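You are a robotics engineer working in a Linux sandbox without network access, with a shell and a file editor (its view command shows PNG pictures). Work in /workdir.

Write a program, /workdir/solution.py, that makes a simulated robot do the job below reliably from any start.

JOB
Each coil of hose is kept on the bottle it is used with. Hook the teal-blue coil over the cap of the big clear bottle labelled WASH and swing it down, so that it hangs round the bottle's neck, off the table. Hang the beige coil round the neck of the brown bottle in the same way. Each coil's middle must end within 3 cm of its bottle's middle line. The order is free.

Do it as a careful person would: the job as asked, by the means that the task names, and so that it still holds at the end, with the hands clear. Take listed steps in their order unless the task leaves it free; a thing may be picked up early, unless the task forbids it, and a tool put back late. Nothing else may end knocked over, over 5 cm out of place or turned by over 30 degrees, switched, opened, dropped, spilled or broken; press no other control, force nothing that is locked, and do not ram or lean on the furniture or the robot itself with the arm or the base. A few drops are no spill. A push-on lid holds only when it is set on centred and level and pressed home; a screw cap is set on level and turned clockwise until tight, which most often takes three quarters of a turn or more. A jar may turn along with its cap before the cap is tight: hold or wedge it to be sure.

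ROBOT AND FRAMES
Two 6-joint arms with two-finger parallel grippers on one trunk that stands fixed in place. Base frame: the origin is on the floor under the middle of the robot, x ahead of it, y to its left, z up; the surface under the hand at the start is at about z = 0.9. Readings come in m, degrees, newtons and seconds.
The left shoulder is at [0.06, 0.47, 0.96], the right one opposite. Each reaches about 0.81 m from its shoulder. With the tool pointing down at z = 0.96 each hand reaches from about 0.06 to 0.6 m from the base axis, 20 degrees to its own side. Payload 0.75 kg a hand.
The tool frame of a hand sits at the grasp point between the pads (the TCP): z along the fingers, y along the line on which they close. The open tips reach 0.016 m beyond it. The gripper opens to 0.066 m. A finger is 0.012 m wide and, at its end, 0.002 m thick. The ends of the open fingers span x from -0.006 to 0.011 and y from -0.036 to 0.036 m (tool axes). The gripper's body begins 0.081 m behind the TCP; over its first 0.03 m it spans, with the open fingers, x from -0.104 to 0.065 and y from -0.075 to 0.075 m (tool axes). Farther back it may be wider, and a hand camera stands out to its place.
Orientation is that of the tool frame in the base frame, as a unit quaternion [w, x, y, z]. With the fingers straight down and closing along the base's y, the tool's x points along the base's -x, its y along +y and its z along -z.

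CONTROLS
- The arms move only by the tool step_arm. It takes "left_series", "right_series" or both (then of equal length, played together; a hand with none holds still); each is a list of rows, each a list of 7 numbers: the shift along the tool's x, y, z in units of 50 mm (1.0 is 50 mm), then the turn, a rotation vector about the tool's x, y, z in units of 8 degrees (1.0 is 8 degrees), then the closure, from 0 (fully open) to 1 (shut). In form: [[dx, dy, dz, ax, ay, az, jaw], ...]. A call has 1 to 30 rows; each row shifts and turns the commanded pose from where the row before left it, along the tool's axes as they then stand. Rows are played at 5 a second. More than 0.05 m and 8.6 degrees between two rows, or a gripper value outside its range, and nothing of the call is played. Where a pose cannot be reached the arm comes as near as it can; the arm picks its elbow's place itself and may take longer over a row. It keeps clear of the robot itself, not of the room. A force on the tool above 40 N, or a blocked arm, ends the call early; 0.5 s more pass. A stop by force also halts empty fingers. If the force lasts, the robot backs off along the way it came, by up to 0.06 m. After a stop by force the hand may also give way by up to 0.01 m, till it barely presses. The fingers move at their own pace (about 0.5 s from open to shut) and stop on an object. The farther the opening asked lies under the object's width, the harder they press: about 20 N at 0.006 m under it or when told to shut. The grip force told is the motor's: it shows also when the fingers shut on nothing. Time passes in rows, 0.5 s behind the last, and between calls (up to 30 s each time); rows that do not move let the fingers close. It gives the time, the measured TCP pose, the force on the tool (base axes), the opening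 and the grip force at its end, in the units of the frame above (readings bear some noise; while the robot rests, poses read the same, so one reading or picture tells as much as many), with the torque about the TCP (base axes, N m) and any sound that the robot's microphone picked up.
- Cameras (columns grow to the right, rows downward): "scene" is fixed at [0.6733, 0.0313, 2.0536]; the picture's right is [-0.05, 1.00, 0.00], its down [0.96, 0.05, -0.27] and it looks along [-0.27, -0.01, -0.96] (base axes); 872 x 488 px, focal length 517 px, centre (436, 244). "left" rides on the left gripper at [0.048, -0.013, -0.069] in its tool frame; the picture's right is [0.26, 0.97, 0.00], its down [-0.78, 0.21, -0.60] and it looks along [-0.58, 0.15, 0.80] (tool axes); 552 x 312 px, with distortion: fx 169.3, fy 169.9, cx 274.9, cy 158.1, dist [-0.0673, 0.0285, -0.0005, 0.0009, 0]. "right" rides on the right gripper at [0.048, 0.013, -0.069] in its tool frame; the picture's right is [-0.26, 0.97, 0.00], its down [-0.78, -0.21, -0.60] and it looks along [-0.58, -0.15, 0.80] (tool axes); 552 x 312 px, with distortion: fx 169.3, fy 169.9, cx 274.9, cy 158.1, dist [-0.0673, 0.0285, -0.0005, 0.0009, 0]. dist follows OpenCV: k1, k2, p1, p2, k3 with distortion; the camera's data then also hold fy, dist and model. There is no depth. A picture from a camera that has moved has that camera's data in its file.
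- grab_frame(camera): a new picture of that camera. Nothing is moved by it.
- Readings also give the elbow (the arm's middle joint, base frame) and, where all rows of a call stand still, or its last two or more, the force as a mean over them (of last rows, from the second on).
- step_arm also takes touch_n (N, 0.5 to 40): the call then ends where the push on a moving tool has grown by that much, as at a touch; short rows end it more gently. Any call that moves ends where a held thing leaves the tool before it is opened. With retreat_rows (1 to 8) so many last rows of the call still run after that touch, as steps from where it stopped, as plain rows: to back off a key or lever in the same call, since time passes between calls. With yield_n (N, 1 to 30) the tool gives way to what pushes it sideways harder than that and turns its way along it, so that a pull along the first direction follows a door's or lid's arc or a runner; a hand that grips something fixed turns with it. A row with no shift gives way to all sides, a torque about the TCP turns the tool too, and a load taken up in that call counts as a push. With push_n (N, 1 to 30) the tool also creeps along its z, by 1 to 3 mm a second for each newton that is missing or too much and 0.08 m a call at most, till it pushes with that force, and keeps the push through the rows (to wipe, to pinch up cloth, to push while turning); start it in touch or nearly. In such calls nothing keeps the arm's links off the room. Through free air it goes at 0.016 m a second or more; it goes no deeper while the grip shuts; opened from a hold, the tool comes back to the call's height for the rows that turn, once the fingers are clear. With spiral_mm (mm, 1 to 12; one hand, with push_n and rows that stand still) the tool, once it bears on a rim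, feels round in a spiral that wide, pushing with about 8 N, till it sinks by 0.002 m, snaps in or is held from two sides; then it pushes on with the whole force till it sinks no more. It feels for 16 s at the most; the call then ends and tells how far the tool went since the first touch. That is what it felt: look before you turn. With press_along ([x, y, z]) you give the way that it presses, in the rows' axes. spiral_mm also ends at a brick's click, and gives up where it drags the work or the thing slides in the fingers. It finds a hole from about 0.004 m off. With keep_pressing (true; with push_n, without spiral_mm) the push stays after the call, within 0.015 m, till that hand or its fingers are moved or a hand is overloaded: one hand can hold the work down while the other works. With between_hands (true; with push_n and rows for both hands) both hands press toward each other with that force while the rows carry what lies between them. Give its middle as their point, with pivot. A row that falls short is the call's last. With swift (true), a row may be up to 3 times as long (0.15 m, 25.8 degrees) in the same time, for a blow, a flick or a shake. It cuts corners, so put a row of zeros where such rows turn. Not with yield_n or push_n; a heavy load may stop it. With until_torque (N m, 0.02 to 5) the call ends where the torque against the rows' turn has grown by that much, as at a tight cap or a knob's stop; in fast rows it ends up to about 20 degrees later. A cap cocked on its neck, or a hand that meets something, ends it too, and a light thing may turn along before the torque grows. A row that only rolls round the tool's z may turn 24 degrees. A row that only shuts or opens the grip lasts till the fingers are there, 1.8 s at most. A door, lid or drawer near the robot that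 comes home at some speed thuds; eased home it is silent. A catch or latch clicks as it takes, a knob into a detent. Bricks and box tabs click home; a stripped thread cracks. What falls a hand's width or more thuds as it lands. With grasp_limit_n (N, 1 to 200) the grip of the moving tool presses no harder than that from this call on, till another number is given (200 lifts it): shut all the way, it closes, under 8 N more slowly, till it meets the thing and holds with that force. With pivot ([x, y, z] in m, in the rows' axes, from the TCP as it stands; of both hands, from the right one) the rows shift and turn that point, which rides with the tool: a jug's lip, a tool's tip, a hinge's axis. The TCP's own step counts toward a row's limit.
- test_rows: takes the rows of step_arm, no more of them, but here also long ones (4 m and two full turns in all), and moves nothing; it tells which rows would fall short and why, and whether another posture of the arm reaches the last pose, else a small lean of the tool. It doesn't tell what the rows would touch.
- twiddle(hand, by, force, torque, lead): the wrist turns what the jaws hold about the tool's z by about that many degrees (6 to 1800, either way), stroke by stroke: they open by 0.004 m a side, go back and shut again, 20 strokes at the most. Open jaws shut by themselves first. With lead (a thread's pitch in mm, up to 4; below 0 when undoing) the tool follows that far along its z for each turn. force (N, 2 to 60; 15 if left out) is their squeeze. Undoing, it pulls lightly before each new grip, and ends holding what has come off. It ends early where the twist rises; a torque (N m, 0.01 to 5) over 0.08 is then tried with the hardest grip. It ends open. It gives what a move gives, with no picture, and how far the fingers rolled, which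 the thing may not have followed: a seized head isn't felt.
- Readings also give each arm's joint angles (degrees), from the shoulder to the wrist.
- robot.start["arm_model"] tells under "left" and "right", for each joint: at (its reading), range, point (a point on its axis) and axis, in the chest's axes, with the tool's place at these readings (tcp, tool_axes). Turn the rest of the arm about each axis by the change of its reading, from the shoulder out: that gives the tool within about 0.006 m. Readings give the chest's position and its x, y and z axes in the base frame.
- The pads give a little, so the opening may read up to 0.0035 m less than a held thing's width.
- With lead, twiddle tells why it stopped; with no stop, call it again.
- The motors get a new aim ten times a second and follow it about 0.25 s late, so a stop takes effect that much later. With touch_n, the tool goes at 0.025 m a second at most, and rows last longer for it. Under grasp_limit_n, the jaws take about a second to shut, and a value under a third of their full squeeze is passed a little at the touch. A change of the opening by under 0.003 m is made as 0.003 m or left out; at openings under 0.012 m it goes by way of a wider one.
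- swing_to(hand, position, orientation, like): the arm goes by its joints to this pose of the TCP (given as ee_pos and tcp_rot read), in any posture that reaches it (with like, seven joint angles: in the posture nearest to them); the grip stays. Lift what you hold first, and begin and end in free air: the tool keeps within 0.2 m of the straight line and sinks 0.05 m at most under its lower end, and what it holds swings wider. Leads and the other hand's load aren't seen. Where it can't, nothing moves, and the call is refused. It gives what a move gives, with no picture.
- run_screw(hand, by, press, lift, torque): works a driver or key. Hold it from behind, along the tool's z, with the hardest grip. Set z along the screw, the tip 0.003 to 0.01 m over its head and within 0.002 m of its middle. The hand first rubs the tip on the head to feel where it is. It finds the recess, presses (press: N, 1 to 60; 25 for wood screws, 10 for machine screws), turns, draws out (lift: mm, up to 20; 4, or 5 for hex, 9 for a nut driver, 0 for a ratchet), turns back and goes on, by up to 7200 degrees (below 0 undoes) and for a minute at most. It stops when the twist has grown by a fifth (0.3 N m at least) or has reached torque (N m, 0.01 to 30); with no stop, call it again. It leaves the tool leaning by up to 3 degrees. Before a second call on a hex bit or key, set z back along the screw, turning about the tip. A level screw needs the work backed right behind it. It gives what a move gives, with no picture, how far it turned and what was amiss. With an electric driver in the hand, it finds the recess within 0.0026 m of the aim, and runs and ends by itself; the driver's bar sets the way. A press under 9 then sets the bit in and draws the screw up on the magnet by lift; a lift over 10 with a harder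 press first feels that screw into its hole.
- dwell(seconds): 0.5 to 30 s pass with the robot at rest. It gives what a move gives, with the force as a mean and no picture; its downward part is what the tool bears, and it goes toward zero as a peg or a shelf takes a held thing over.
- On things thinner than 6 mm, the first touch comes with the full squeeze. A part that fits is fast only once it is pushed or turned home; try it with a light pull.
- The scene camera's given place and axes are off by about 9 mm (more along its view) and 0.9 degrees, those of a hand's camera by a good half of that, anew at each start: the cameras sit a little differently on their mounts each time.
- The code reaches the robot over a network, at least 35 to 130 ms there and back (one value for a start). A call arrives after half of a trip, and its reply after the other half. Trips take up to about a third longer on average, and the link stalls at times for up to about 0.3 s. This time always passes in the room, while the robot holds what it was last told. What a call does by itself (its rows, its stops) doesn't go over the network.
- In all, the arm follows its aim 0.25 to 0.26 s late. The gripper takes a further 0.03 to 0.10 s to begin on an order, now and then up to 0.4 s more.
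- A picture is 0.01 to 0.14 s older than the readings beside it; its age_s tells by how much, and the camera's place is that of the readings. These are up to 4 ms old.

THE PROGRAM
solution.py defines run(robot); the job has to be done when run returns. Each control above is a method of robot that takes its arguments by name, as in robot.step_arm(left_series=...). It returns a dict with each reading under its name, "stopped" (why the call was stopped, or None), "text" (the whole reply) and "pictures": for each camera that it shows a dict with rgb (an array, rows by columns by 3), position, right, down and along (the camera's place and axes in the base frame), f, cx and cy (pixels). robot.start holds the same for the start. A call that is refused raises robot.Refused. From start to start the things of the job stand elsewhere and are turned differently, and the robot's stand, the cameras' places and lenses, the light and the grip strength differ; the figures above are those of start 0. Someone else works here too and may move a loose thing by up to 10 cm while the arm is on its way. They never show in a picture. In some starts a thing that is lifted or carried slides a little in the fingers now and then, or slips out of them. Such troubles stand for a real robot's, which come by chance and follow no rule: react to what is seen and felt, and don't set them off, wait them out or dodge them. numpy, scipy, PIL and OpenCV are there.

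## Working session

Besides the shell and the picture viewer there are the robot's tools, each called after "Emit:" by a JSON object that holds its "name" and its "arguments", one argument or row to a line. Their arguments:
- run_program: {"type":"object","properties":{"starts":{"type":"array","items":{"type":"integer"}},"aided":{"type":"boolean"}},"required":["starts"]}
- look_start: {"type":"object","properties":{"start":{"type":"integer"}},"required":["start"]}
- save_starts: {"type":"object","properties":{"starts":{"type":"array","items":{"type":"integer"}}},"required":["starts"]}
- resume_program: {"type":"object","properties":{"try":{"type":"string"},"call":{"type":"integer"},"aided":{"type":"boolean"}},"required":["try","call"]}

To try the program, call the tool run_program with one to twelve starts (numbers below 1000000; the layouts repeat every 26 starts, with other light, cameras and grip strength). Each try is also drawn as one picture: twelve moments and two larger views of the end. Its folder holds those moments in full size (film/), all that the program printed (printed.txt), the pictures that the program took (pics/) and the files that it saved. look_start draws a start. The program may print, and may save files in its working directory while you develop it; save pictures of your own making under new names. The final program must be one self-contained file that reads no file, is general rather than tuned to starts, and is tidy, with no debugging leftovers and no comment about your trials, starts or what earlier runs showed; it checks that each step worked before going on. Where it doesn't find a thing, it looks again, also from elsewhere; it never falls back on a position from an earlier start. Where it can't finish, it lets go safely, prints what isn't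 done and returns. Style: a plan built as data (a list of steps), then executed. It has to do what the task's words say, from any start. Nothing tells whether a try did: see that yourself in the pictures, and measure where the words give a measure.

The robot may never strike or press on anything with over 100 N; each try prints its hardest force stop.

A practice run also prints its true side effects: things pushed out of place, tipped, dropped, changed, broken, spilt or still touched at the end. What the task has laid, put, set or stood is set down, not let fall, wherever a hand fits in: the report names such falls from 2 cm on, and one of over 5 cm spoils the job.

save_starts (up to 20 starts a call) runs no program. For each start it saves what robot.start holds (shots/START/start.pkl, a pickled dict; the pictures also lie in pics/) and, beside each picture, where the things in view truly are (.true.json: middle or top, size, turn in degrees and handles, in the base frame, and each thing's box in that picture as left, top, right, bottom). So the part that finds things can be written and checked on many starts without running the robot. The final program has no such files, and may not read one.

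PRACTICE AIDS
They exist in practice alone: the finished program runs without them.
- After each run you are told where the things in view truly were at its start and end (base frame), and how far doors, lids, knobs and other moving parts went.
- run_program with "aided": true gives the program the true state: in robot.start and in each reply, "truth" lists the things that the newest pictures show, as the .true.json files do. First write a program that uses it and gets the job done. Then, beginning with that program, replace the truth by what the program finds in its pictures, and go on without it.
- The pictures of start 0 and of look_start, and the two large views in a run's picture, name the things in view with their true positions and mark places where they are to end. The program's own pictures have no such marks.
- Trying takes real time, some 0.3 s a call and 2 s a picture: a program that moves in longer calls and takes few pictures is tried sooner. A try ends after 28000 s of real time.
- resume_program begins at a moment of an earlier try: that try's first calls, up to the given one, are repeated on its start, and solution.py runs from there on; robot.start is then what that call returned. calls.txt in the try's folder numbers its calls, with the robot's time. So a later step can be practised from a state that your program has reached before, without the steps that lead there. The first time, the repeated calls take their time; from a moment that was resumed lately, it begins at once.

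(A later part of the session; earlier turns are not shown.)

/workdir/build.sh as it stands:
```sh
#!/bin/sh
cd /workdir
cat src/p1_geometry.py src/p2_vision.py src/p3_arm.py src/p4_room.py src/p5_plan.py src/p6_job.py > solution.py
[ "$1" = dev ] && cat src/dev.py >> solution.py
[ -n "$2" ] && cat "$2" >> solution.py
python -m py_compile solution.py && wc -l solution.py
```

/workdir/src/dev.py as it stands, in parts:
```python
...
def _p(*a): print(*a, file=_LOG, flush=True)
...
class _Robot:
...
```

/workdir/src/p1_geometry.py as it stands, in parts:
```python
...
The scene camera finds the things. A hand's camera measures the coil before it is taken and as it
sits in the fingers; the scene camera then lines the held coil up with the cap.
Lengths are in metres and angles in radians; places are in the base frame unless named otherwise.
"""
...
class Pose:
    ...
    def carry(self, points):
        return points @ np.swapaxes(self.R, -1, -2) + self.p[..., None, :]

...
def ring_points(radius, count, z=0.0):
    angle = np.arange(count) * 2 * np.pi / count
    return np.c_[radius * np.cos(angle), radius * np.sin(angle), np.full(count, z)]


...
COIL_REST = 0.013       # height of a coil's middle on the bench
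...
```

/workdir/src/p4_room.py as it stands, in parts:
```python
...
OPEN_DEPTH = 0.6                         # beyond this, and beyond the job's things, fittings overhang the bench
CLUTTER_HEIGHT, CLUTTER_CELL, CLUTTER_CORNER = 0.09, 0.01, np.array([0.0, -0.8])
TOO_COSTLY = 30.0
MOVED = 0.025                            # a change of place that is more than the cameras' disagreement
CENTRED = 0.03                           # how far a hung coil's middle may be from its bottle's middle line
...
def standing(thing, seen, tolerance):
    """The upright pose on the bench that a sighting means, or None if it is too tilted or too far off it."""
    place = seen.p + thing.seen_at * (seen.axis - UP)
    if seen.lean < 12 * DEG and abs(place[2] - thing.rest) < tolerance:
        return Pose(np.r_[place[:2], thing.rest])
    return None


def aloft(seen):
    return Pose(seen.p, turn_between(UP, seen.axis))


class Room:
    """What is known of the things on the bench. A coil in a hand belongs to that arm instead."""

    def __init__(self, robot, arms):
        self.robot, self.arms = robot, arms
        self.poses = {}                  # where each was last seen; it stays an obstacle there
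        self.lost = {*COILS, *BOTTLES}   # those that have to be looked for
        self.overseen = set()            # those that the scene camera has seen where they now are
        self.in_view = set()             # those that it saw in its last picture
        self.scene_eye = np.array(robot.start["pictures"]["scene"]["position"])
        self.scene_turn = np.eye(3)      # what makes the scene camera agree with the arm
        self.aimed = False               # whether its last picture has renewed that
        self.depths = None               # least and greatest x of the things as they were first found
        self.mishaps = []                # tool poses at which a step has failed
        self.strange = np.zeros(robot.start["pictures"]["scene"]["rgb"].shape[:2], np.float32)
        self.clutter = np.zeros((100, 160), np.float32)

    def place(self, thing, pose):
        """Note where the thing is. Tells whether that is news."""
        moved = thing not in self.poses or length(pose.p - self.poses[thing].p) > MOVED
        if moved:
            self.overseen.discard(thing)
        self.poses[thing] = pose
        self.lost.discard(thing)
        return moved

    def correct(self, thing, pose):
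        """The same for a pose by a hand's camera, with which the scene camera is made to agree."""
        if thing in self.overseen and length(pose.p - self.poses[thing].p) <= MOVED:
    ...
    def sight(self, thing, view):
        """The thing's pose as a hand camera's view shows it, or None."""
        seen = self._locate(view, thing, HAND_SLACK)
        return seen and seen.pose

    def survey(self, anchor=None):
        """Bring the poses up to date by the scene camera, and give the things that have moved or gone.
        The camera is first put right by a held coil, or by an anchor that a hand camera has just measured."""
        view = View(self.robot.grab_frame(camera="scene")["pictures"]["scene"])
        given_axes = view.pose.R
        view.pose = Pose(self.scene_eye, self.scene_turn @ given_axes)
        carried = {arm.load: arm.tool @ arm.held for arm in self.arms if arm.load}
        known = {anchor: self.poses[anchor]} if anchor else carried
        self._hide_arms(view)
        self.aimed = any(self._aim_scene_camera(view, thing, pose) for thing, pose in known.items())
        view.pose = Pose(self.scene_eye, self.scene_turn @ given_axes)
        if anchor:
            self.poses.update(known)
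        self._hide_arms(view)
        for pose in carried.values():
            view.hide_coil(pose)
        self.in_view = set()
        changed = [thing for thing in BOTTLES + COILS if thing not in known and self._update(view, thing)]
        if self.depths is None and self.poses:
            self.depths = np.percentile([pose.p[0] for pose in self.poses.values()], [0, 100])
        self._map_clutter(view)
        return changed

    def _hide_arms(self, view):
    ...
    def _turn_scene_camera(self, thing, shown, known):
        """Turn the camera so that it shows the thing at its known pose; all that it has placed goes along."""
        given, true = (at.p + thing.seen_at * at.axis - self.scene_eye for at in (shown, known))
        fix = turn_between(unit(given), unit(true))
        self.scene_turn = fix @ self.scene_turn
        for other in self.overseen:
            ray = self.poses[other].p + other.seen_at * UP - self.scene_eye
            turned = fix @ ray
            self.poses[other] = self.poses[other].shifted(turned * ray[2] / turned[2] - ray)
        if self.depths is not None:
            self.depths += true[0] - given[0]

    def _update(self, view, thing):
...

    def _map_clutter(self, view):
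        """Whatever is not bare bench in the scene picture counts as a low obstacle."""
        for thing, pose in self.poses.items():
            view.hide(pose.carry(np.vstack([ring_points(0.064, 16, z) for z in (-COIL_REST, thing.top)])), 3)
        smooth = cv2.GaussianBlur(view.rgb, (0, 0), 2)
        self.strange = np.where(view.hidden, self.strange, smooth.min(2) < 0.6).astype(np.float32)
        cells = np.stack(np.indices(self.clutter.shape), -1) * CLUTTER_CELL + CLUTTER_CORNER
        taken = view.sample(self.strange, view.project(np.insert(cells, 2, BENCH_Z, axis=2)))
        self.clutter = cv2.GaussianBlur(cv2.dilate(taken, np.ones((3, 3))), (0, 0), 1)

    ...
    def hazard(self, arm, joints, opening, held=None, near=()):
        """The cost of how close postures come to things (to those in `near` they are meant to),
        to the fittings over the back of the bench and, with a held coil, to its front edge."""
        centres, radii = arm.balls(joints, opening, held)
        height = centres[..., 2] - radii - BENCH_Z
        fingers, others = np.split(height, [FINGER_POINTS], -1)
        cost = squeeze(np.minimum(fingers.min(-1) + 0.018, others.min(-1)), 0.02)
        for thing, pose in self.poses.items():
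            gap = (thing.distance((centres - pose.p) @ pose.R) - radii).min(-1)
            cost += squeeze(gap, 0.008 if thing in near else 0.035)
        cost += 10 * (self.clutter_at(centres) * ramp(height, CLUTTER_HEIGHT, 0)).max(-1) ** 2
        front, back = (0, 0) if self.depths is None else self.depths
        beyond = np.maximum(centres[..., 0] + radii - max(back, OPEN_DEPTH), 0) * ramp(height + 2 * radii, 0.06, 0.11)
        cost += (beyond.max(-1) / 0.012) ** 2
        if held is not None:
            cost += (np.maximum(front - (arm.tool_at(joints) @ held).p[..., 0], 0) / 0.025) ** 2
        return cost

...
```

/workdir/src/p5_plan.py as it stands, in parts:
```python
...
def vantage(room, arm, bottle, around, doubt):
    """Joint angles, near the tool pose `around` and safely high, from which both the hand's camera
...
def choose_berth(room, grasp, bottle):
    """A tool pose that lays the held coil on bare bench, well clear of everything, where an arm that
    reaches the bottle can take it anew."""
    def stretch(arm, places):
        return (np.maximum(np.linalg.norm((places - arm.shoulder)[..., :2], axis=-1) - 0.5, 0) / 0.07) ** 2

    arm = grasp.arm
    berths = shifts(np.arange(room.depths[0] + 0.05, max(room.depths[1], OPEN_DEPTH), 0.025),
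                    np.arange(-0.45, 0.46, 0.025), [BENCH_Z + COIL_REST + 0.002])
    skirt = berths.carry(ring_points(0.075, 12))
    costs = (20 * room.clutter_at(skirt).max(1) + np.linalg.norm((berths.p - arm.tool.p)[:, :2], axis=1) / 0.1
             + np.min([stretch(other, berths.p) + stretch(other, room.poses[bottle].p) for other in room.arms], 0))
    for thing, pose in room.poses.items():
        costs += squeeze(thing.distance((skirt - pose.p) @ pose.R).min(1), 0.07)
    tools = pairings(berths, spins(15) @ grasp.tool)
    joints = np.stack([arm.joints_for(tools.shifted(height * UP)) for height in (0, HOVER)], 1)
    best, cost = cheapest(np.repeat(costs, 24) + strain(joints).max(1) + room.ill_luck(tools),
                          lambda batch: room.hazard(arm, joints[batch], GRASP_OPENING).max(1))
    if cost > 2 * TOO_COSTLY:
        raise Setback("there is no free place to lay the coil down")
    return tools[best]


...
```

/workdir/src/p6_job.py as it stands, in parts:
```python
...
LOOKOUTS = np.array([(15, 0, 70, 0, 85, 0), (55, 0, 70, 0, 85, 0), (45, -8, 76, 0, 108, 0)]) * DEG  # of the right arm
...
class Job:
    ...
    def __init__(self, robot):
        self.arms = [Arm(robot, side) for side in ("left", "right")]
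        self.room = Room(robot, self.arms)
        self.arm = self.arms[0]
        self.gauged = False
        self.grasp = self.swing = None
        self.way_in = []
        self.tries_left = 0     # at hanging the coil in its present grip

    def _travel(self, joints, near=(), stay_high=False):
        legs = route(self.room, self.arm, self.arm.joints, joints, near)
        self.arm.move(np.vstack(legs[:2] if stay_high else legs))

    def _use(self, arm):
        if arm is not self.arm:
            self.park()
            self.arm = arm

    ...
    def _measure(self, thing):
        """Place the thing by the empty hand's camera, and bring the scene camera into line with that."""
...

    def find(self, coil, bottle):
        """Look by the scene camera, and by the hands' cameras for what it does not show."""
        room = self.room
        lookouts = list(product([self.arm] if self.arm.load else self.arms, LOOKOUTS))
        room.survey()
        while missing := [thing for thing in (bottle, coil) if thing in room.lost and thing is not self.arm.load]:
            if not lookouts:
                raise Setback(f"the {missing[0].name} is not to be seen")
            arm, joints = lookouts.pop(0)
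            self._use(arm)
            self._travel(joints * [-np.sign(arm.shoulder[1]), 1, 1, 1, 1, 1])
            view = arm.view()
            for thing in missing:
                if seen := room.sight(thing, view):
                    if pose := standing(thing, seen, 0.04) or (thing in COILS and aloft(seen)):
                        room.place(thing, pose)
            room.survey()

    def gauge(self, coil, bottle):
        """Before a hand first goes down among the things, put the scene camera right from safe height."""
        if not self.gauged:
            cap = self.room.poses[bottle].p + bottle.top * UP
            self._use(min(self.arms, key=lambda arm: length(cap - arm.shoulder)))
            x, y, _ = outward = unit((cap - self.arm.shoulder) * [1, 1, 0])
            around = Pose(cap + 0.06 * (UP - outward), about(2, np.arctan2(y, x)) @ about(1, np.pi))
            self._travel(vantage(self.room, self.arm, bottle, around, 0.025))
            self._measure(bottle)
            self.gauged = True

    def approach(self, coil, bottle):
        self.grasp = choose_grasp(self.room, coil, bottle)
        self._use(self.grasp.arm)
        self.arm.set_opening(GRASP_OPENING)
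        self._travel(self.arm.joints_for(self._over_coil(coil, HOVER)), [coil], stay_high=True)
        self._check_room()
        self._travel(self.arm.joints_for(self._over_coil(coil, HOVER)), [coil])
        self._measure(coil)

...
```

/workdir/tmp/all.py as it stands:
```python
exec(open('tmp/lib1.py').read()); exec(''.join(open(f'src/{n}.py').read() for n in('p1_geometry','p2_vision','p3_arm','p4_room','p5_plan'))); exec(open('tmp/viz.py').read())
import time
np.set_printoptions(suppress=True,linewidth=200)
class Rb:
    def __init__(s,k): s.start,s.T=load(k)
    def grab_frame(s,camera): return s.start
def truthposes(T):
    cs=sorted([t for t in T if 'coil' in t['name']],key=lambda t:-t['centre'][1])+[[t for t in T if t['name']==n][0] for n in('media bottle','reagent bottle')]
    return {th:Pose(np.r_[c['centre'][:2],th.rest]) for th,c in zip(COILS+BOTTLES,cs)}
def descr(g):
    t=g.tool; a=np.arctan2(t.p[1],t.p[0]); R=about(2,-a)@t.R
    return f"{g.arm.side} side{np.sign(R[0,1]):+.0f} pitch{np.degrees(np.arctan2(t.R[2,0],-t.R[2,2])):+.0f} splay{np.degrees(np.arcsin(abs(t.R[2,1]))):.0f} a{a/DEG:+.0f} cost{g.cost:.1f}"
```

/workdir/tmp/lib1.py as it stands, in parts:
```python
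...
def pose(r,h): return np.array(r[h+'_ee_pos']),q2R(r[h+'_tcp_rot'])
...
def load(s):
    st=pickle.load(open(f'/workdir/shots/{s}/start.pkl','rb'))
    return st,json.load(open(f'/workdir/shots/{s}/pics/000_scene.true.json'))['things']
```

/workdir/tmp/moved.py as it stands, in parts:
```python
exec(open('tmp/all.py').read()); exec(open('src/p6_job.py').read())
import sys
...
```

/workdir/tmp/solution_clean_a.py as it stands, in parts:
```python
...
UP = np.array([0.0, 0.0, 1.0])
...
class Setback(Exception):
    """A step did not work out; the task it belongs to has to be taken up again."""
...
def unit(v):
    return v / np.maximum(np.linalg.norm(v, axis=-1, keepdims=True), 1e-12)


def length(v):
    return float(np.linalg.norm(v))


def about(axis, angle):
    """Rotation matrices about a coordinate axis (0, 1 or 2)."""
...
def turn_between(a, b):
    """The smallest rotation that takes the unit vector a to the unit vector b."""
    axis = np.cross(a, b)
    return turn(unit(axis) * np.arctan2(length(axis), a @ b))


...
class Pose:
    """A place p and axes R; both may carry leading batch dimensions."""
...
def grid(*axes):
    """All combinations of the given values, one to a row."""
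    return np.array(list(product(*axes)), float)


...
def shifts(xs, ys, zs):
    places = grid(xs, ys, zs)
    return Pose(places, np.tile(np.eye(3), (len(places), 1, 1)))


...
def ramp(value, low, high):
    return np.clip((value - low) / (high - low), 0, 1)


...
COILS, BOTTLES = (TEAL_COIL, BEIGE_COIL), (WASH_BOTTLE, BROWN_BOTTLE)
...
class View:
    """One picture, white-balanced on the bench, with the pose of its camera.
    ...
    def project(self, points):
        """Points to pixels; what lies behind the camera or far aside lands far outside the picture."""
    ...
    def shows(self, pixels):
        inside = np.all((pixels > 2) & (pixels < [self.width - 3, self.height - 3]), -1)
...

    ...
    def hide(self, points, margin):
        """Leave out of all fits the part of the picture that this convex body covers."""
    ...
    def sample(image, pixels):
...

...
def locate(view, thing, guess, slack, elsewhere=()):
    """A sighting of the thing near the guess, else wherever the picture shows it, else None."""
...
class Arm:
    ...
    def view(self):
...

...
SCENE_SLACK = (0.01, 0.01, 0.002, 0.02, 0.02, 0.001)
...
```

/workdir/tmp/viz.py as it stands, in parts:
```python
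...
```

View /workdir/tmp/m.png

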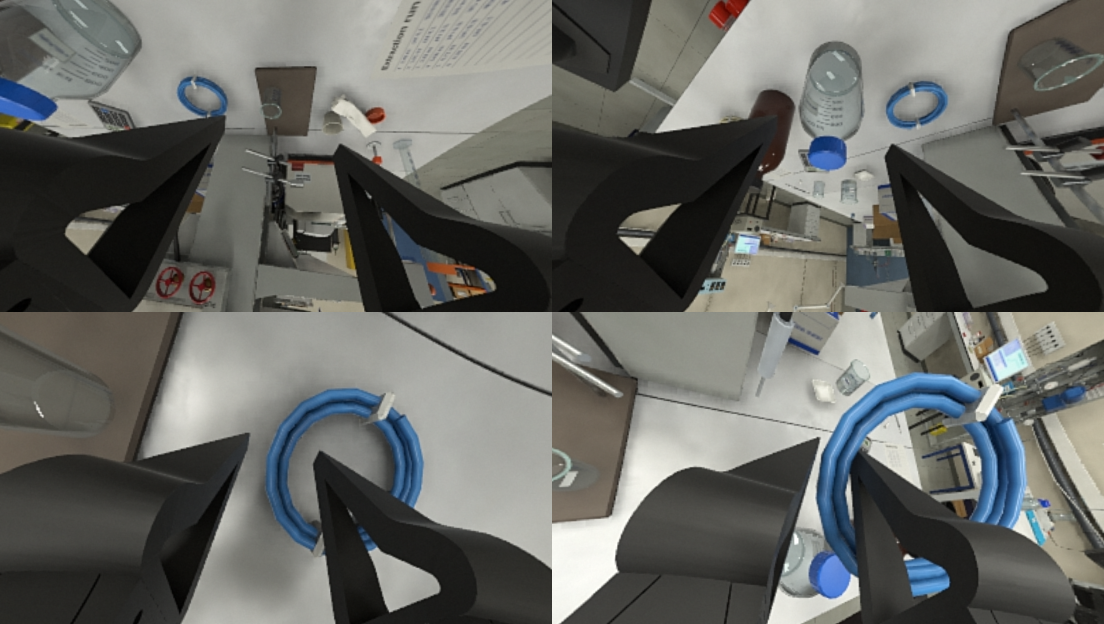

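```bash
cd /workdir && mkdir -p bak_a && cp src/*.py bak_a/ && python - <<'E'
def sub(f,a,b):
    s=open(f).read(); assert s.count(a)==1,(f,a,s.count(a)); open(f,'w').write(s.replace(a,b))
R='src/p4_room.py'; P='src/p5_plan.py'; J='src/p6_job.py'
sub(R,'''class Room:
''','''def swivel(eye, thing, shown, known):
    """The turn of a camera that makes it show the thing at its known pose."""
    return turn_between(*(unit(at.p + thing.seen_at * at.axis - eye) for at in (shown, known)))


class Room:
''')
sub(R,'''        self.lost = {*COILS, *BOTTLES}   # those that have to be looked for
''','''        self.lost = {*COILS, *BOTTLES}   # those that have to be looked for
        self.unseen = set(self.lost)     # those that no camera has shown yet
''')
sub(R,'''        self.depths = None               # least and greatest x of the things as they were first found
''','''        self.front, self.back = np.inf, 0.0   # least and greatest x at which things have been put
''')
sub(R,'''            self.overseen.discard(thing)
        self.poses[thing] = pose
        self.lost.discard(thing)
''','''            self.overseen.discard(thing)
            if thing in self.unseen or thing in BOTTLES:
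                self.front, self.back = min(self.front, pose.p[0]), max(self.back, pose.p[0])
        self.poses[thing] = pose
        self.lost.discard(thing)
        self.unseen.discard(thing)
''')
sub(R,'''    def survey(self, anchor=None):
''','''    def scan(self, view, things, landmark):
        """Place these things by a hand camera's view from afar, put right by a landmark if it shows."""
        seen = landmark not in self.lost and self.sight(landmark, view)
        if seen and length(seen.p - self.poses[landmark].p) < 0.06:
            view.pose = Pose(view.pose.p, swivel(view.pose.p, landmark, seen, self.poses[landmark]) @ view.pose.R)
        for thing in things:
            if seen := self.sight(thing, view):
                if pose := standing(thing, seen, 0.04) or (thing in COILS and aloft(seen)):
                    self.place(thing, pose)

    def survey(self, anchor=None):
''')
sub(R,'''        if self.depths is None and self.poses:
            self.depths = np.percentile([pose.p[0] for pose in self.poses.values()], [0, 100])
''','')
sub(R,'''        given, true = (at.p + thing.seen_at * at.axis - self.scene_eye for at in (shown, known))
        fix = turn_between(unit(given), unit(true))
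''','''        fix = swivel(self.scene_eye, thing, shown, known)
''')
sub(R,'''        if self.depths is not None:
            self.depths += true[0] - given[0]
''','''        shift = (known.p - shown.p + thing.seen_at * (known.axis - shown.axis))[0]
        self.front, self.back = self.front + shift, self.back + shift
''')
sub(R,'''        front, back = (0, 0) if self.depths is None else self.depths
        beyond = np.maximum(centres[..., 0] + radii - max(back, OPEN_DEPTH), 0) * ramp(height + 2 * radii, 0.06, 0.11)
''','''        beyond = np.maximum(centres[..., 0] + radii - max(self.back, OPEN_DEPTH), 0) * ramp(height + 2 * radii, 0.06, 0.11)
''')
sub(R,"np.maximum(front - (arm","np.maximum(self.front - (arm")
sub(P,'''    berths = shifts(np.arange(room.depths[0] + 0.05, max(room.depths[1], OPEN_DEPTH), 0.025),
''','''    berths = shifts(np.arange(room.front + 0.05, max(room.front + 0.06, room.back, OPEN_DEPTH), 0.025),
''')
sub(J,"        self.gauged = False\n","        self.gauged = set()     # the bottles that an empty hand's camera has measured\n")
s=open(J).read(); i=s.index("    def find(self"); k=s.index("    def approach(self")
s=s[:i]+'''    def find(self, coil, bottle):
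        """Look by the scene camera, and by the hands' cameras for what it does not show.
        The other things may be in the way, so they are looked for too until they have been seen."""
        room, needed = self.room, {coil, bottle} - {self.arm.load}
        room.survey()
        for arm, joints in product([self.arm] if self.arm.load else self.arms, LOOKOUTS):
            if missing := room.lost & needed | room.unseen:
                self._use(arm)
                self._travel(joints * [-np.sign(arm.shoulder[1]), 1, 1, 1, 1, 1])
                room.scan(arm.view(), [thing for thing in BOTTLES + COILS if thing in missing], bottle)
                room.survey()
        if missing := room.lost & needed:
            raise Setback(f"the {missing.pop().name} is not to be seen")

    def gauge(self, coil, bottle):
        """Before a hand first goes down among the things, put the scene camera right by measuring
        a bottle from safe height. A bottle that this camera does not show is measured so as well."""
        room = self.room
        for thing in BOTTLES:
            if thing in room.lost | self.gauged or (self.gauged and thing in room.overseen):
                continue
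            cap = room.poses[thing].p + thing.top * UP
            self._use(min(self.arms, key=lambda arm: length(cap - arm.shoulder)))
            x, y, _ = outward = unit((cap - self.arm.shoulder) * [1, 1, 0])
            around = Pose(cap + 0.06 * (UP - outward), about(2, np.arctan2(y, x)) @ about(1, np.pi))
            self._travel(vantage(room, self.arm, thing, around, 0.025))
            self._measure(thing)
            self.gauged.add(thing)

'''+s[k:]
open(J,'w').write(s)
E
grep -n "depths" src/*.py tmp/smoke.py tmp/moved.py; sed -n '/^class Room/,/def place/p' src/p4_room.py
cat > tmp/blind.py <<'E'

_B = dict(gain=None)
def _burn(o):
    if _B["gain"] and "scene" in o.get("pictures", {}):
        p = o["pictures"]["scene"]; p["rgb"] = np.clip(p["rgb"].astype(np.float32) * _B["gain"], 0, 255).astype(np.uint8)
    return o
_gf = _Robot.grab_frame
_Robot.grab_frame = lambda s, camera: _burn(_gf(s, camera))
_run1 = run
def run(robot):
    p = robot.start["pictures"]["scene"]; v = View(p)
    px = v.project(grid(np.arange(-.08, .14, .01), np.r_[np.arange(-.3, -.1, .01), np.arange(.1, .3, .01)], [.9])); px = px[v.shows(px)]
    base = np.median(v.sample(p["rgb"].astype(np.float32), px).mean(1))
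    _B["gain"] = 171 / base if base < 140 else None; _p("gain", _B["gain"])
    _run1(robot)
E
./build.sh dev tmp/blind.py
```

```text
src/p5_plan.py:182:    depths = np.maximum(SAFE_Z - bottoms, 0)
src/p5_plan.py:183:    tops = ends - np.outer(depths / np.linalg.norm(tools.p - arm.shoulder, axis=1), np.eye(6)[1])
src/p5_plan.py:184:    up, down = np.ceil(depths / 0.025).astype(int)
tmp/smoke.py:7:    room.poses=dict(T); room.lost=set(); room.depths=np.percentile([p.p[0] for p in T.values()],[0,100])
tmp/moved.py:20:    depths=np.percentile([p.p[0] for p in T.values()],[0,100]); out=[]
tmp/moved.py:26:            if all(length((p-T[o].p)[:2])>r(th)+r(o)+.01 for o in T if o is not th) and p[0]>depths[0]-.01 and all(length(p[:2]-c)>q+r(th) for c,q in others) and room.clutter_at(p+ring_points(.05,12)).max()<.5: break
tmp/moved.py:28:        room.poses=dict(T); room.poses[th]=T[th].shifted(d); room.lost=set(); room.depths=depths.copy()
class Room:
    """What is known of the things on the bench. A coil in a hand belongs to that arm instead."""

    def __init__(self, robot, arms):
        self.robot, self.arms = robot, arms
        self.poses = {}                  # where each was last seen; it stays an obstacle there
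        self.lost = {*COILS, *BOTTLES}   # those that have to be looked for
        self.unseen = set(self.lost)     # those that no camera has shown yet
        self.overseen = set()            # those that the scene camera has seen where they now are
        self.in_view = set()             # those that it saw in its last picture
        self.scene_eye = np.array(robot.start["pictures"]["scene"]["position"])
        self.scene_turn = np.eye(3)      # what makes the scene camera agree with the arm
        self.aimed = False               # whether its last picture has renewed that
        self.front, self.back = np.inf, 0.0   # least and greatest x at which things have been put
        self.mishaps = []                # tool poses at which a step has failed
        self.strange = np.zeros(robot.start["pictures"]["scene"]["rgb"].shape[:2], np.float32)
        self.clutter = np.zeros((100, 160), np.float32)

    def place(self, thing, pose):
1607 solution.py
```

Emit:
{"name": "run_program", "arguments": {
  "starts": [1029,2000,2003,2008,2013,2019],
  "aided": true
}}

```text
start 1029: the program ran to its end; ended at 235 s after 147 calls; force stops 0; side effects: none; picture: runs/029_start1029/film.png
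truly, at the start (base frame, m): tied hose coil middle [0.63, 0.138, 0.913], turned -6.0 degrees; media bottle middle [0.459, 0.033, 1.004], turned 30.0 degrees; tied hose coil middle [0.464, -0.316, 0.913], turned -33.0 degrees; reagent bottle middle [0.458, -0.141, 1.01], turned -11.0 degrees; bottle cap middle [0.457, -0.141, 1.113], turned -11.0 degrees; record sheet middle [0.475, 0.675, 0.9], its own corners [[0.572, 0.829, 0.9], [0.362, 0.818, 0.9], [0.378, 0.521, 0.9], [0.588, 0.532, 0.9]], 100% lying open; pen middle [0.45, 0.741, 0.906], turned -170.0 degrees; beaker middle [0.614, 0.322, 0.94], turned -150.0 degrees
truly, at the end (base frame, m): tied hose coil middle [0.467, 0.054, 1.044], turned -35.0 degrees; media bottle middle [0.463, 0.039, 1.004], turned 31.0 degrees; tied hose coil middle [0.451, -0.137, 1.056], turned -4.0 degrees; reagent bottle middle [0.458, -0.141, 1.01], turned -11.0 degrees; bottle cap middle [0.457, -0.141, 1.113], turned -11.0 degrees; record sheet middle [0.475, 0.675, 0.9], its own corners [[0.572, 0.829, 0.9], [0.362, 0.818, 0.9], [0.378, 0.521, 0.9], [0.588, 0.532, 0.9]], 100% lying open; pen middle [0.45, 0.741, 0.906], turned -170.0 degrees; beaker middle [0.614, 0.322, 0.94], turned -150.0 degrees; note sheet middle [0.67, -0.47, 0.9], its own corners [[0.56, -0.404, 0.9], [0.57, -0.551, 0.9], [0.78, -0.536, 0.9], [0.77, -0.389, 0.9]], 100% lying open; paper towel middle [0.681, 0.528, 0.922], its own corners [[0.628, 0.488, 0.9], [0.634, 0.46, 0.947], [0.741, 0.581, 0.942], [0.736, 0.595, 0.908]], 24% lying open
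truly, parts that move: upper stand clamp slides from 0 (shut) to 60 (open) mm: -0 at the start, -0 to -0 on the way, -0 at the end; purge valve turns from 0 (shut) to 180 (open) degrees: 180 at the start, 180 to 180 on the way, 180 at the end; lower stand clamp slides from -70 (shut) to 10 (open) mm: -0 at the start, -0 to -0 on the way, -0 at the end; evaporator valve turns from 0 (shut) to 180 (open) degrees: 180 at the start, 180 to 180 on the way, 180 at the end; coater valve turns from 0 (shut) to 180 (open) degrees: 180 at the start, 180 to 180 on the way, 180 at the end; gas panel inlet valve turns from 0 (shut) to 180 (open) degrees: 180 at the start, 180 to 180 on the way, 180 at the end
verify: the beige coil does not hang on the brown bottle
Done: the teal-blue coil hangs on the WASH bottle, 19 mm from its middle line.
Done: the beige coil hangs on the brown bottle, 17 mm from its middle line.

start 2000: the program ran to its end; ended at 174 s after 113 calls; force stops 0; side effects: none; picture: runs/029_start2000/film.png
truly, at the start (base frame, m): tied hose coil middle [0.643, 0.13, 0.913], turned -94.0 degrees; media bottle middle [0.417, 0.143, 1.004], turned 100.0 degrees; tied hose coil middle [0.521, -0.199, 0.913], turned -96.0 degrees; reagent bottle middle [0.438, -0.042, 1.01], turned -87.0 degrees; bottle cap middle [0.417, 0.143, 1.099], turned 100.0 degrees; beaker middle [0.614, 0.372, 0.94], turned -150.0 degrees; record sheet middle [0.475, 0.725, 0.9], its own corners [[0.572, 0.879, 0.9], [0.362, 0.868, 0.9], [0.378, 0.571, 0.9], [0.588, 0.582, 0.9]], 100% lying open; pen middle [0.45, 0.791, 0.906], turned -170.0 degrees; bottle cap middle [0.438, -0.041, 1.113], turned -87.0 degrees
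truly, at the end (base frame, m): tied hose coil middle [0.402, 0.141, 1.044], turned -95.0 degrees; media bottle middle [0.416, 0.143, 1.004], turned 100.0 degrees; tied hose coil middle [0.433, -0.04, 1.055], turned -146.0 degrees; reagent bottle middle [0.439, -0.042, 1.01], turned -87.0 degrees; bottle cap middle [0.416, 0.143, 1.099], turned 100.0 degrees; bottle cap middle [0.439, -0.041, 1.113], turned -87.0 degrees
truly, parts that move: purge valve turns from 0 (shut) to 180 (open) degrees: 180 at the start, 180 to 180 on the way, 180 at the end; upper stand clamp slides from 0 (shut) to 60 (open) mm: -0 at the start, -0 to -0 on the way, -0 at the end; lower stand clamp slides from -70 (shut) to 10 (open) mm: -0 at the start, -0 to -0 on the way, -0 at the end; evaporator valve turns from 0 (shut) to 180 (open) degrees: 180 at the start, 180 to 180 on the way, 180 at the end; coater valve turns from 0 (shut) to 180 (open) degrees: 180 at the start, 180 to 180 on the way, 180 at the end
lift: the brown bottle is no longer where it was
Done: the teal-blue coil hangs on the WASH bottle, 5 mm from its middle line.
Done: the beige coil hangs on the brown bottle, 3 mm from its middle line.

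start 2003: the program ran to its end; ended at 456 s after 304 calls; force stops 0; side effects: none; picture: runs/029_start2003/film.png
truly, at the start (base frame, m): tied hose coil middle [0.678, 0.167, 0.913], turned 36.0 degrees; media bottle middle [0.422, 0.094, 1.004], turned -22.0 degrees; tied hose coil middle [0.543, -0.144, 0.913], turned -92.0 degrees; reagent bottle middle [0.407, -0.063, 1.01], turned 168.0 degrees; beaker middle [0.614, 0.422, 0.94], turned -150.0 degrees; bottle cap middle [0.422, 0.094, 1.099], turned -22.0 degrees; bottle cap middle [0.408, -0.063, 1.113], turned 168.0 degrees; record sheet middle [0.475, 0.775, 0.9], its own corners [[0.572, 0.929, 0.9], [0.362, 0.918, 0.9], [0.378, 0.621, 0.9], [0.588, 0.632, 0.9]], 100% lying open
truly, at the end (base frame, m): tied hose coil middle [0.487, 0.27, 0.913], turned -117.0 degrees; media bottle middle [0.422, 0.094, 1.004], turned -21.0 degrees; tied hose coil middle [0.383, -0.061, 1.056], turned -128.0 degrees; reagent bottle middle [0.398, -0.061, 1.01], turned 168.0 degrees; beaker middle [0.615, 0.423, 0.94], turned -150.0 degrees; bottle cap middle [0.422, 0.094, 1.099], turned -21.0 degrees; bottle cap middle [0.399, -0.061, 1.113], turned 168.0 degrees; record sheet middle [0.475, 0.775, 0.9], its own corners [[0.572, 0.929, 0.9], [0.362, 0.918, 0.9], [0.378, 0.621, 0.9], [0.588, 0.632, 0.9]], 100% lying open
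truly, parts that move: purge valve turns from 0 (shut) to 180 (open) degrees: 180 at the start, 180 to 180 on the way, 180 at the end; upper stand clamp slides from 0 (shut) to 60 (open) mm: -0 at the start, -0 to -0 on the way, -0 at the end; evaporator valve turns from 0 (shut) to 180 (open) degrees: 180 at the start, 180 to 180 on the way, 180 at the end; lower stand clamp slides from -70 (shut) to 10 (open) mm: -0 at the start, -0 to -0 on the way, -0 at the end; coater valve turns from 0 (shut) to 180 (open) degrees: 180 at the start, 180 to 180 on the way, 180 at the end
approach: the brown bottle is no longer where it was
take: the brown bottle is no longer where it was
take: the brown bottle is no longer where it was
carry: the brown bottle is no longer where it was
carry: the brown bottle is no longer where it was
carry: the beige coil is no longer where it was
hook: the brown bottle is no longer where it was
hook: the beige coil is no longer where it was
carry: the brown bottle is no longer where it was
carry: the brown bottle is no longer where it was
hook: the beige coil is no longer where it was
carry: the brown bottle is no longer where it was
hook: the brown bottle is no longer where it was
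carry: the WASH bottle is no longer where it was
lift: the brown bottle is no longer where it was
verify: the teal-blue coil does not hang on the WASH bottle
Not done: the teal-blue coil does not hang on the WASH bottle.
Done: the beige coil hangs on the brown bottle, 26 mm from its middle line.

start 2008: the program ran to its end; ended at 207 s after 126 calls; force stops 0; side effects: none; picture: runs/029_start2008/film.png
truly, at the start (base frame, m): tied hose coil middle [0.61, 0.12, 0.913], turned -68.0 degrees; media bottle middle [0.433, 0.259, 1.004], turned 9.0 degrees; tied hose coil middle [0.477, -0.175, 0.913], turned -4.0 degrees; reagent bottle middle [0.44, -0.017, 1.01], turned 153.0 degrees; bottle cap middle [0.433, 0.259, 1.099], turned 9.0 degrees; beaker middle [0.614, 0.422, 0.94], turned -150.0 degrees; record sheet middle [0.475, 0.775, 0.9], its own corners [[0.572, 0.929, 0.9], [0.362, 0.918, 0.9], [0.378, 0.621, 0.9], [0.588, 0.632, 0.9]], 100% lying open
truly, at the end (base frame, m): tied hose coil middle [0.43, 0.269, 1.049], turned -91.0 degrees; media bottle middle [0.432, 0.258, 1.004], turned 8.0 degrees; tied hose coil middle [0.453, -0.019, 1.058], turned -36.0 degrees; reagent bottle middle [0.445, -0.012, 1.01], turned 153.0 degrees; bottle cap middle [0.432, 0.258, 1.099], turned 8.0 degrees; beaker middle [0.614, 0.422, 0.94], turned -150.0 degrees; purge valve middle [0.727, 0.307, 1.318], turned to 180.0 degrees (shut 0.0, open 180.0); upper stand clamp middle [0.754, 0.445, 1.075], slid to -0.0 (shut 0.0, open 0.06); evaporator valve middle [0.727, 0.235, 1.318], turned to 180.0 degrees (shut 0.0, open 180.0); lower stand clamp middle [0.754, 0.445, 1.025], slid to -0.0 (shut -0.07, open 0.01); retort stand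 middle [0.674, 0.452, 1.022], turned -90.0 degrees; bottle cap middle [0.446, -0.012, 1.113], turned 153.0 degrees; coater valve middle [0.727, 0.163, 1.318], turned to 180.0 degrees (shut 0.0, open 180.0); sample cup middle [0.705, 0.575, 0.923], turned -90.0 degrees
truly, parts that move: purge valve turns from 0 (shut) to 180 (open) degrees: 180 at the start, 180 to 180 on the way, 180 at the end; upper stand clamp slides from 0 (shut) to 60 (open) mm: -0 at the start, -0 to -0 on the way, -0 at the end; evaporator valve turns from 0 (shut) to 180 (open) degrees: 180 at the start, 180 to 180 on the way, 180 at the end; lower stand clamp slides from -70 (shut) to 10 (open) mm: -0 at the start, -0 to -0 on the way, -0 at the end; coater valve turns from 0 (shut) to 180 (open) degrees: 180 at the start, 180 to 180 on the way, 180 at the end
Done: the teal-blue coil hangs on the WASH bottle, 4 mm from its middle line.
Done: the beige coil hangs on the brown bottle, 21 mm from its middle line.

start 2013: the program ran to its end; ended at 225 s after 152 calls; force stops 0; side effects: none; picture: runs/029_start2013/film.png
truly, at the start (base frame, m): tied hose coil middle [0.651, 0.192, 0.913], turned 175.0 degrees; media bottle middle [0.502, 0.292, 1.004], turned -152.0 degrees; tied hose coil middle [0.58, -0.164, 0.913], turned 97.0 degrees; reagent bottle middle [0.441, 0.012, 1.01], turned -2.0 degrees; bottle cap middle [0.502, 0.292, 1.099], turned -152.0 degrees; beaker middle [0.664, 0.472, 0.94], turned -150.0 degrees
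truly, at the end (base frame, m): tied hose coil middle [0.505, 0.28, 1.049], turned -155.0 degrees; media bottle middle [0.502, 0.292, 1.004], turned -152.0 degrees; tied hose coil middle [0.425, 0.005, 1.059], turned 94.0 degrees; reagent bottle middle [0.438, 0.005, 1.01], turned 1.0 degrees; bottle cap middle [0.502, 0.292, 1.099], turned -152.0 degrees; beaker middle [0.664, 0.472, 0.94], turned -150.0 degrees
truly, parts that move: upper stand clamp slides from 0 (shut) to 60 (open) mm: -0 at the start, -0 to -0 on the way, -0 at the end; lower stand clamp slides from -70 (shut) to 10 (open) mm: -0 at the start, -0 to -0 on the way, -0 at the end; purge valve turns from 0 (shut) to 180 (open) degrees: 180 at the start, 180 to 180 on the way, 180 at the end; evaporator valve turns from 0 (shut) to 180 (open) degrees: 180 at the start, 180 to 180 on the way, 180 at the end; coater valve turns from 0 (shut) to 180 (open) degrees: 180 at the start, 180 to 180 on the way, 180 at the end
verify: the beige coil does not hang on the brown bottle
verify: the beige coil does not hang on the brown bottle
approach: the beige coil does not show in the hand's camera
approach: the beige coil does not show in the hand's camera
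approach: no hand can get at the beige coil
approach: no hand can get at the beige coil
approach: no hand can get at the beige coil
approach: no hand can get at the beige coil
approach: no hand can get at the beige coil
approach: no hand can get at the beige coil
approach: no hand can get at the beige coil
approach: no hand can get at the beige coil
approach: no hand can get at the beige coil
approach: no hand can get at the beige coil
Done: the teal-blue coil hangs on the WASH bottle, 11 mm from its middle line.
Not done: the beige coil does not hang on the brown bottle.

start 2019: the program ran to its end; ended at 651 s after 414 calls; force stops 0; side effects: none; picture: runs/029_start2019/film.png
truly, at the start (base frame, m): tied hose coil middle [0.565, -0.037, 0.913], turned 50.0 degrees; media bottle middle [0.376, 0.017, 1.004], turned -167.0 degrees; tied hose coil middle [0.55, -0.27, 0.913], turned -90.0 degrees; reagent bottle middle [0.394, -0.271, 1.01], turned -53.0 degrees; bottle cap middle [0.394, -0.27, 1.113], turned -53.0 degrees; record sheet middle [0.475, 0.625, 0.9], its own corners [[0.572, 0.779, 0.9], [0.362, 0.768, 0.9], [0.378, 0.471, 0.9], [0.588, 0.482, 0.9]], 100% lying open; pen middle [0.45, 0.691, 0.906], turned -170.0 degrees; beaker middle [0.614, 0.272, 0.94], turned -150.0 degrees; paper towel middle [0.681, 0.478, 0.922], its own corners [[0.628, 0.438, 0.9], [0.634, 0.41, 0.947], [0.741, 0.531, 0.942], [0.736, 0.545, 0.908]], 24% lying open
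truly, at the end (base frame, m): tied hose coil middle [0.356, 0.011, 1.044], turned 87.0 degrees; media bottle middle [0.37, 0.012, 1.004], turned -168.0 degrees; tied hose coil middle [0.395, -0.267, 1.055], turned 148.0 degrees; reagent bottle middle [0.394, -0.272, 1.01], turned -52.0 degrees; bottle cap middle [0.394, -0.271, 1.113], turned -52.0 degrees; record sheet middle [0.475, 0.625, 0.9], its own corners [[0.572, 0.779, 0.9], [0.362, 0.768, 0.9], [0.378, 0.471, 0.9], [0.588, 0.482, 0.9]], 100% lying open; pen middle [0.45, 0.691, 0.906], turned -170.0 degrees; bottle cap middle [0.37, 0.012, 1.099], turned -168.0 degrees; note sheet middle [0.67, -0.52, 0.9], its own corners [[0.56, -0.454, 0.9], [0.57, -0.601, 0.9], [0.78, -0.586, 0.9], [0.77, -0.439, 0.9]], 100% lying open; calculator middle [0.72, -0.28, 0.91], turned -120.0 degrees; beaker middle [0.614, 0.272, 0.94], turned -150.0 degrees
truly, parts that move: upper stand clamp slides from 0 (shut) to 60 (open) mm: -0 at the start, -0 to -0 on the way, -0 at the end; lower stand clamp slides from -70 (shut) to 10 (open) mm: -0 at the start, -0 to -0 on the way, -0 at the end; purge valve turns from 0 (shut) to 180 (open) degrees: 180 at the start, 180 to 180 on the way, 180 at the end; evaporator valve turns from 0 (shut) to 180 (open) degrees: 180 at the start, 180 to 180 on the way, 180 at the end; coater valve turns from 0 (shut) to 180 (open) degrees: 180 at the start, 180 to 180 on the way, 180 at the end
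gauge: the brown bottle is no longer where it was
poise: the brown bottle is no longer where it was
hook: the brown bottle is no longer where it was
carry: the WASH bottle is no longer where it was
find: the WASH bottle is not to be seen
verify: the teal-blue coil does not hang on the WASH bottle
approach: the brown bottle is no longer where it was
verify: the teal-blue coil does not hang on the WASH bottle
verify: the teal-blue coil does not hang on the WASH bottle
verify: the teal-blue coil does not hang on the WASH bottle
verify: the teal-blue coil does not hang on the WASH bottle
verify: the teal-blue coil does not hang on the WASH bottle
verify: the teal-blue coil does not hang on the WASH bottle
verify: the teal-blue coil does not hang on the WASH bottle
approach: the brown bottle is no longer where it was
approach: the brown bottle is no longer where it was
approach: the brown bottle is no longer where it was
carry: the brown bottle is no longer where it was
carry: the brown bottle is no longer where it was
Done: the teal-blue coil hangs on the WASH bottle, 21 mm from its middle line.
Done: the beige coil hangs on the brown bottle, 10 mm from its middle line.
```

```bash
cd /workdir && f(){ grep -v "call \|move miss" runs/029_start$1/dev.txt; }; echo 2003; f 2003 | grep -v "NOT FOUND" | grep -B1 "SETBACK the b" | grep -v "^--" | head -12 | cut -c1-190; echo 2013; f 2013 | sed -n '/== verify beige/,$p' | grep -v "scene.*NOT FOUND" | head -22 | cut -c1-190; echo 2019;  f 2019 | sed -n '/== verify teal/,$p' | grep -v "scene.*NOT FOUND" | grep -A4 "== verify teal" | sed -n 5,22p | cut -c1-190; echo; for k in 1029 2000 2008 2013 2019; do f $k | grep -A30 "== hook" | grep "REL\|==" | grep -B1 "== swing" | grep REL | cut -c1-150; done
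```

```text
2003
    pic10 scene aim by teal-blue coil: True score 0.61 (sup 0.81 shown 0.58 n 62) turn [-0.74 -0.73 -0.1 ]
!! SETBACK the brown bottle is no longer where it was
    pic16 scene aim by teal-blue coil: False score 0.59 (sup 0.75 shown 0.61 n 63) turn [0. 0. 0.]
!! SETBACK the brown bottle is no longer where it was
    pic22 scene aim by teal-blue coil: True score 0.66 (sup 0.89 shown 0.55 n 64) turn [ 0.   -0.02 -0.  ]
!! SETBACK the brown bottle is no longer where it was
    REL believed [-30.9, 96.1, 92.3] true [-37.0, 104.0, 93.0] RELERR [6.1, -7.9, -0.7] aimed False in_view False
!! SETBACK the brown bottle is no longer where it was
    REL believed [-26.3, 92.2, 120.3] true [-33.0, 100.0, 121.0] RELERR [6.7, -7.8, -0.7] aimed False in_view False
!! SETBACK the brown bottle is no longer where it was
    REL believed [-28.4, 64.9, 77.6] true [-36.0, 72.0, 78.0] RELERR [7.6, -7.1, -0.4] aimed False in_view False
!! SETBACK the beige coil is no longer where it was
2013
== verify beige coil t=162.5 cpu=19
== find beige coil t=162.5 cpu=19
== verify teal-blue coil t=162.5 cpu=19
== find teal-blue coil t=162.5 cpu=19
    pic37 scene beige coil: score 0.46 (sup 0.51 shown 0.79 n 59) at [0.465, 0.028, 0.913] lean 0.1 ERR [32.6, 8.1, -145.0] truetilt 28
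== verify beige coil t=162.5 cpu=20
== find beige coil t=162.5 cpu=20
!! SETBACK the beige coil does not hang on the brown bottle
== back_off beige coil t=162.5 cpu=21
== park beige coil t=166.1 cpu=21
== find beige coil t=166.1 cpu=21
    pic39 scene beige coil: score 0.48 (sup 0.62 shown 0.60 n 60) at [0.438, 0.021, 1.057] lean 34.8 ERR [6.2, 0.8, -0.5] truetilt 28
== park beige coil t=166.1 cpu=21
== verify beige coil t=166.1 cpu=21
== find beige coil t=166.1 cpu=21
    pic40 scene beige coil: score 0.49 (sup 0.54 shown 0.80 n 62) at [0.465, 0.028, 0.913] lean 0.2 ERR [32.9, 8.2, -145.0] truetilt 28
!! SETBACK the beige coil does not hang on the brown bottle
== back_off beige coil t=166.1 cpu=22
== park beige coil t=168.6 cpu=22
== find beige coil t=168.6 cpu=22
== gauge beige coil t=168.6 cpu=22
== approach beige coil t=168.6 cpu=22
2019
== back_off teal-blue coil t=224.8 cpu=32
--
== verify teal-blue coil t=266.3 cpu=40
== find teal-blue coil t=266.3 cpu=40
    pic71 scene teal-blue coil: score 0.60 (sup 0.60 shown 1.00 n 79) at [0.338, -0.004, 1.047] lean 25.1 ERR [-17.8, -15.1, 2.9] truetilt 30
!! SETBACK the teal-blue coil does not hang on the WASH bottle
== back_off teal-blue coil t=266.3 cpu=41
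--
== verify teal-blue coil t=289.1 cpu=45
== find teal-blue coil t=289.1 cpu=45
    pic76 scene teal-blue coil: score 0.60 (sup 0.60 shown 1.00 n 78) at [0.338, -0.004, 1.047] lean 25.3 ERR [-17.9, -15.5, 3.4] truetilt 30
!! SETBACK the teal-blue coil does not hang on the WASH bottle
== back_off teal-blue coil t=289.1 cpu=46
--
== verify teal-blue coil t=310.1 cpu=51
== find teal-blue coil t=310.1 cpu=51
    pic81 scene teal-blue coil: score 0.61 (sup 0.61 shown 1.00 n 81) at [0.338, -0.005, 1.046] lean 25.0 ERR [-18.3, -15.6, 2.4] truetilt 30
!! SETBACK the teal-blue coil does not hang on the WASH bottle

    REL believed [3.3, 9.0, -6.1] true [5.0, 13.0, -5.0] RELERR [-1.7, -4.0, -1.1] aimed True in_view False
    REL believed [-16.2, -1.6, -6.5] true [-6.0, 5.0, -4.0] RELERR [-10.2, -6.6, -2.5] aimed False in_view True
    REL believed [-8.0, -1.8, -4.6] true [-8.0, 0.0, -7.0] RELERR [0.0, -1.8, 2.4] aimed False in_view False
    REL believed [-9.5, -0.1, -7.6] true [1.0, 3.0, -10.0] RELERR [-10.5, -3.1, 2.4] aimed False in_view True
    REL believed [-0.1, 8.8, -5.8] true [-1.0, 3.0, -6.0] RELERR [0.9, 5.8, 0.2] aimed False in_view False
    REL believed [4.8, -8.9, -2.6] true [12.0, -3.0, -7.0] RELERR [-7.2, -5.9, 4.4] aimed False in_view False
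    REL believed [3.7, -7.4, -3.7] true [3.0, -8.0, -4.0] RELERR [0.7, 0.6, 0.3] aimed False in_view False
    REL believed [-9.8, 3.3, -4.5] true [-9.0, 13.0, -4.0] RELERR [-0.8, -9.7, -0.5] aimed False in_view False
    REL believed [-8.7, 0.5, -4.5] true [-6.0, 0.0, 0.0] RELERR [-2.7, 0.5, -4.5] aimed False in_view False
    REL believed [0.0, 7.6, -5.4] true [3.0, 0.0, -8.0] RELERR [-3.0, 7.6, 2.6] aimed False in_view False
```

```bash
cd /workdir && cat > tmp/gain.py <<'E'
exec(open('tmp/all.py').read())
import os,pickle
E=pickle.load(open('tmp/expo.pkl','rb'))
def share(p): return View(p).burnt.mean()
S={k:share(Rb(k).start['pictures']['scene']) for k in E}
print('whole-picture burnt share',np.percentile([s for k,s in S.items() if k!=1029],[50,75,90,95,99,100]).round(2),'1029',round(S[1029],2))
def white(p): return (p['rgb'].min(2)>246).mean()
W={k:white(Rb(k).start['pictures']['scene']) for k in E}
print('white share',np.percentile([s for k,s in W.items() if k!=1029],[50,75,90,95,99,100]).round(2),'1029',round(W[1029],2))
rows=[]
for k in range(2000,2026):
    r=Rb(k); p=r.start['pictures']['scene']; raw=p['rgb'].astype(np.float32); T=truthposes(r.T)
    for g in (1,1.15,1.3,1.5,1.75,2.1):
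        p['rgb']=np.clip(raw*g,0,255).astype(np.uint8); v=View(p)
        sc=[(s.score if (s:=locate(v,th,None,SCENE_SLACK)) and length(s.pose.p-T[th].p)<.055 else 0) for th in BOTTLES+COILS]
        rows.append([g,white(p),*sc])
R=np.array(rows)
for g in np.unique(R[:,0]): m=R[R[:,0]==g]; print('gain',g,'white',np.percentile(m[:,1],[0,50,100]).round(2),'share score>.55',(m[:,2:]>.55).mean(0).round(2))
for lo,hi in zip([0,.1,.2,.3,.4,.5,.6],[.1,.2,.3,.4,.5,.6,1]): m=R[(R[:,1]>=lo)&(R[:,1]<hi)]; print('white',lo,hi,len(m),(m[:,2:]>.55).mean(0).round(2))
E
time python tmp/gain.py
```

```text
whole-picture burnt share [0.   0.01 0.08 0.11 0.22 0.3 ] 1029 0.59
white share [0.   0.01 0.04 0.08 0.15 0.19] 1029 0.63
gain 1.0 white [0.   0.   0.13] share score>.55 [1. 1. 1. 1.]
gain 1.15 white [0.   0.13 0.31] share score>.55 [0.96 1.   1.   1.  ]
gain 1.3 white [0.07 0.27 0.41] share score>.55 [0.69 1.   1.   0.92]
gain 1.5 white [0.27 0.34 0.56] share score>.55 [0.15 1.   1.   0.69]
gain 1.75 white [0.37 0.49 0.66] share score>.55 [0.   0.96 1.   0.15]
gain 2.1 white [0.5  0.65 0.74] share score>.55 [0.   0.54 0.88 0.  ]
white 0 0.1 37 [1. 1. 1. 1.]
white 0.1 0.2 15 [1. 1. 1. 1.]
white 0.2 0.3 19 [0.63 1.   1.   0.89]
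white 0.3 0.4 31 [0.26 1.   1.   0.71]
white 0.4 0.5 15 [0.07 1.   0.93 0.47]
white 0.5 0.6 14 [0.   0.93 1.   0.  ]
white 0.6 1 25 [0.   0.52 0.92 0.  ]
real	1m5.754s
user	1m4.401s
sys	0m1.440s
```

```bash
cd /workdir && python - <<'E'
def sub(f,a,b):
    s=open(f).read(); assert s.count(a)==1,(f,a,s.count(a)); open(f,'w').write(s.replace(a,b))
R='src/p4_room.py'
sub(R,'''TOO_COSTLY = 30.0
''','''DAZZLING = 0.25                          # share of pure white from which a scene picture cannot place things
TOO_COSTLY = 30.0
''')
sub(R,'''        self.robot, self.arms = robot, arms
''','''        scene = robot.start["pictures"]["scene"]
        self.robot, self.arms = robot, arms
''')
sub(R,'''np.array(robot.start["pictures"]["scene"]["position"])
''','''np.array(scene["position"])
        self.dazzled = np.mean(scene["rgb"].min(2) > 246) > DAZZLING
''')
sub(R,'''np.zeros(robot.start["pictures"]["scene"]["rgb"].shape[:2], np.float32)''','''np.zeros(scene["rgb"].shape[:2], np.float32)''')
sub(R,'''        self.front, self.back = np.inf, 0.0   # least and greatest x at which things have been put
''','''        self.front = np.inf              # least x at which things have been put
        self.back = 0.0                  # and greatest
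''')
sub(R,'''        self._hide_arms(view)
        self.aimed = any(''','''        self._hide_arms(view)
        if self.dazzled:
            self._map_clutter(view, bare=0.85, doubt=0.03)
            return []
        self.aimed = any(''')
sub(R,'''        self._map_clutter(view)
''','''        self._map_clutter(view, bare=0.6, doubt=0)
''')
sub(R,'''    def _map_clutter(self, view):
        """Whatever is not bare bench in the scene picture counts as a low obstacle."""
        for thing, pose in self.poses.items():
            view.hide(pose.carry(np.vstack([ring_points(0.064, 16, z) for z in (-COIL_REST, thing.top)])), 3)
        smooth = cv2.GaussianBlur(view.rgb, (0, 0), 2)
        self.strange = np.where(view.hidden, self.strange, smooth.min(2) < 0.6).astype(np.float32)
''','''    def _map_clutter(self, view, bare, doubt):
        """Whatever is darker than the bare bench in the scene picture, and is none of the job's things
        (which may show `doubt` away from their places), counts as a low obstacle."""
        dark = np.where(view.hidden, self.strange, cv2.GaussianBlur(view.rgb, (0, 0), 2).min(2) < bare)
        view.hidden[:] = 0
        for thing, pose in self.poses.items():
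            view.hide(pose.carry(np.vstack([ring_points(0.064 + doubt, 16, z) for z in (-COIL_REST, thing.top)])), 3)
        self.strange = (dark * (1 - view.hidden)).astype(np.float32)
''')
sub('src/p1_geometry.py','''sits in the fingers; the scene camera then lines the held coil up with the cap.
''','''sits in the fingers; the scene camera then lines the held coil up with the cap. The hands' cameras
stand in for it wherever it does not show a thing.
''')
E
./build.sh dev tmp/blind.py
```

```text
1617 solution.py
```

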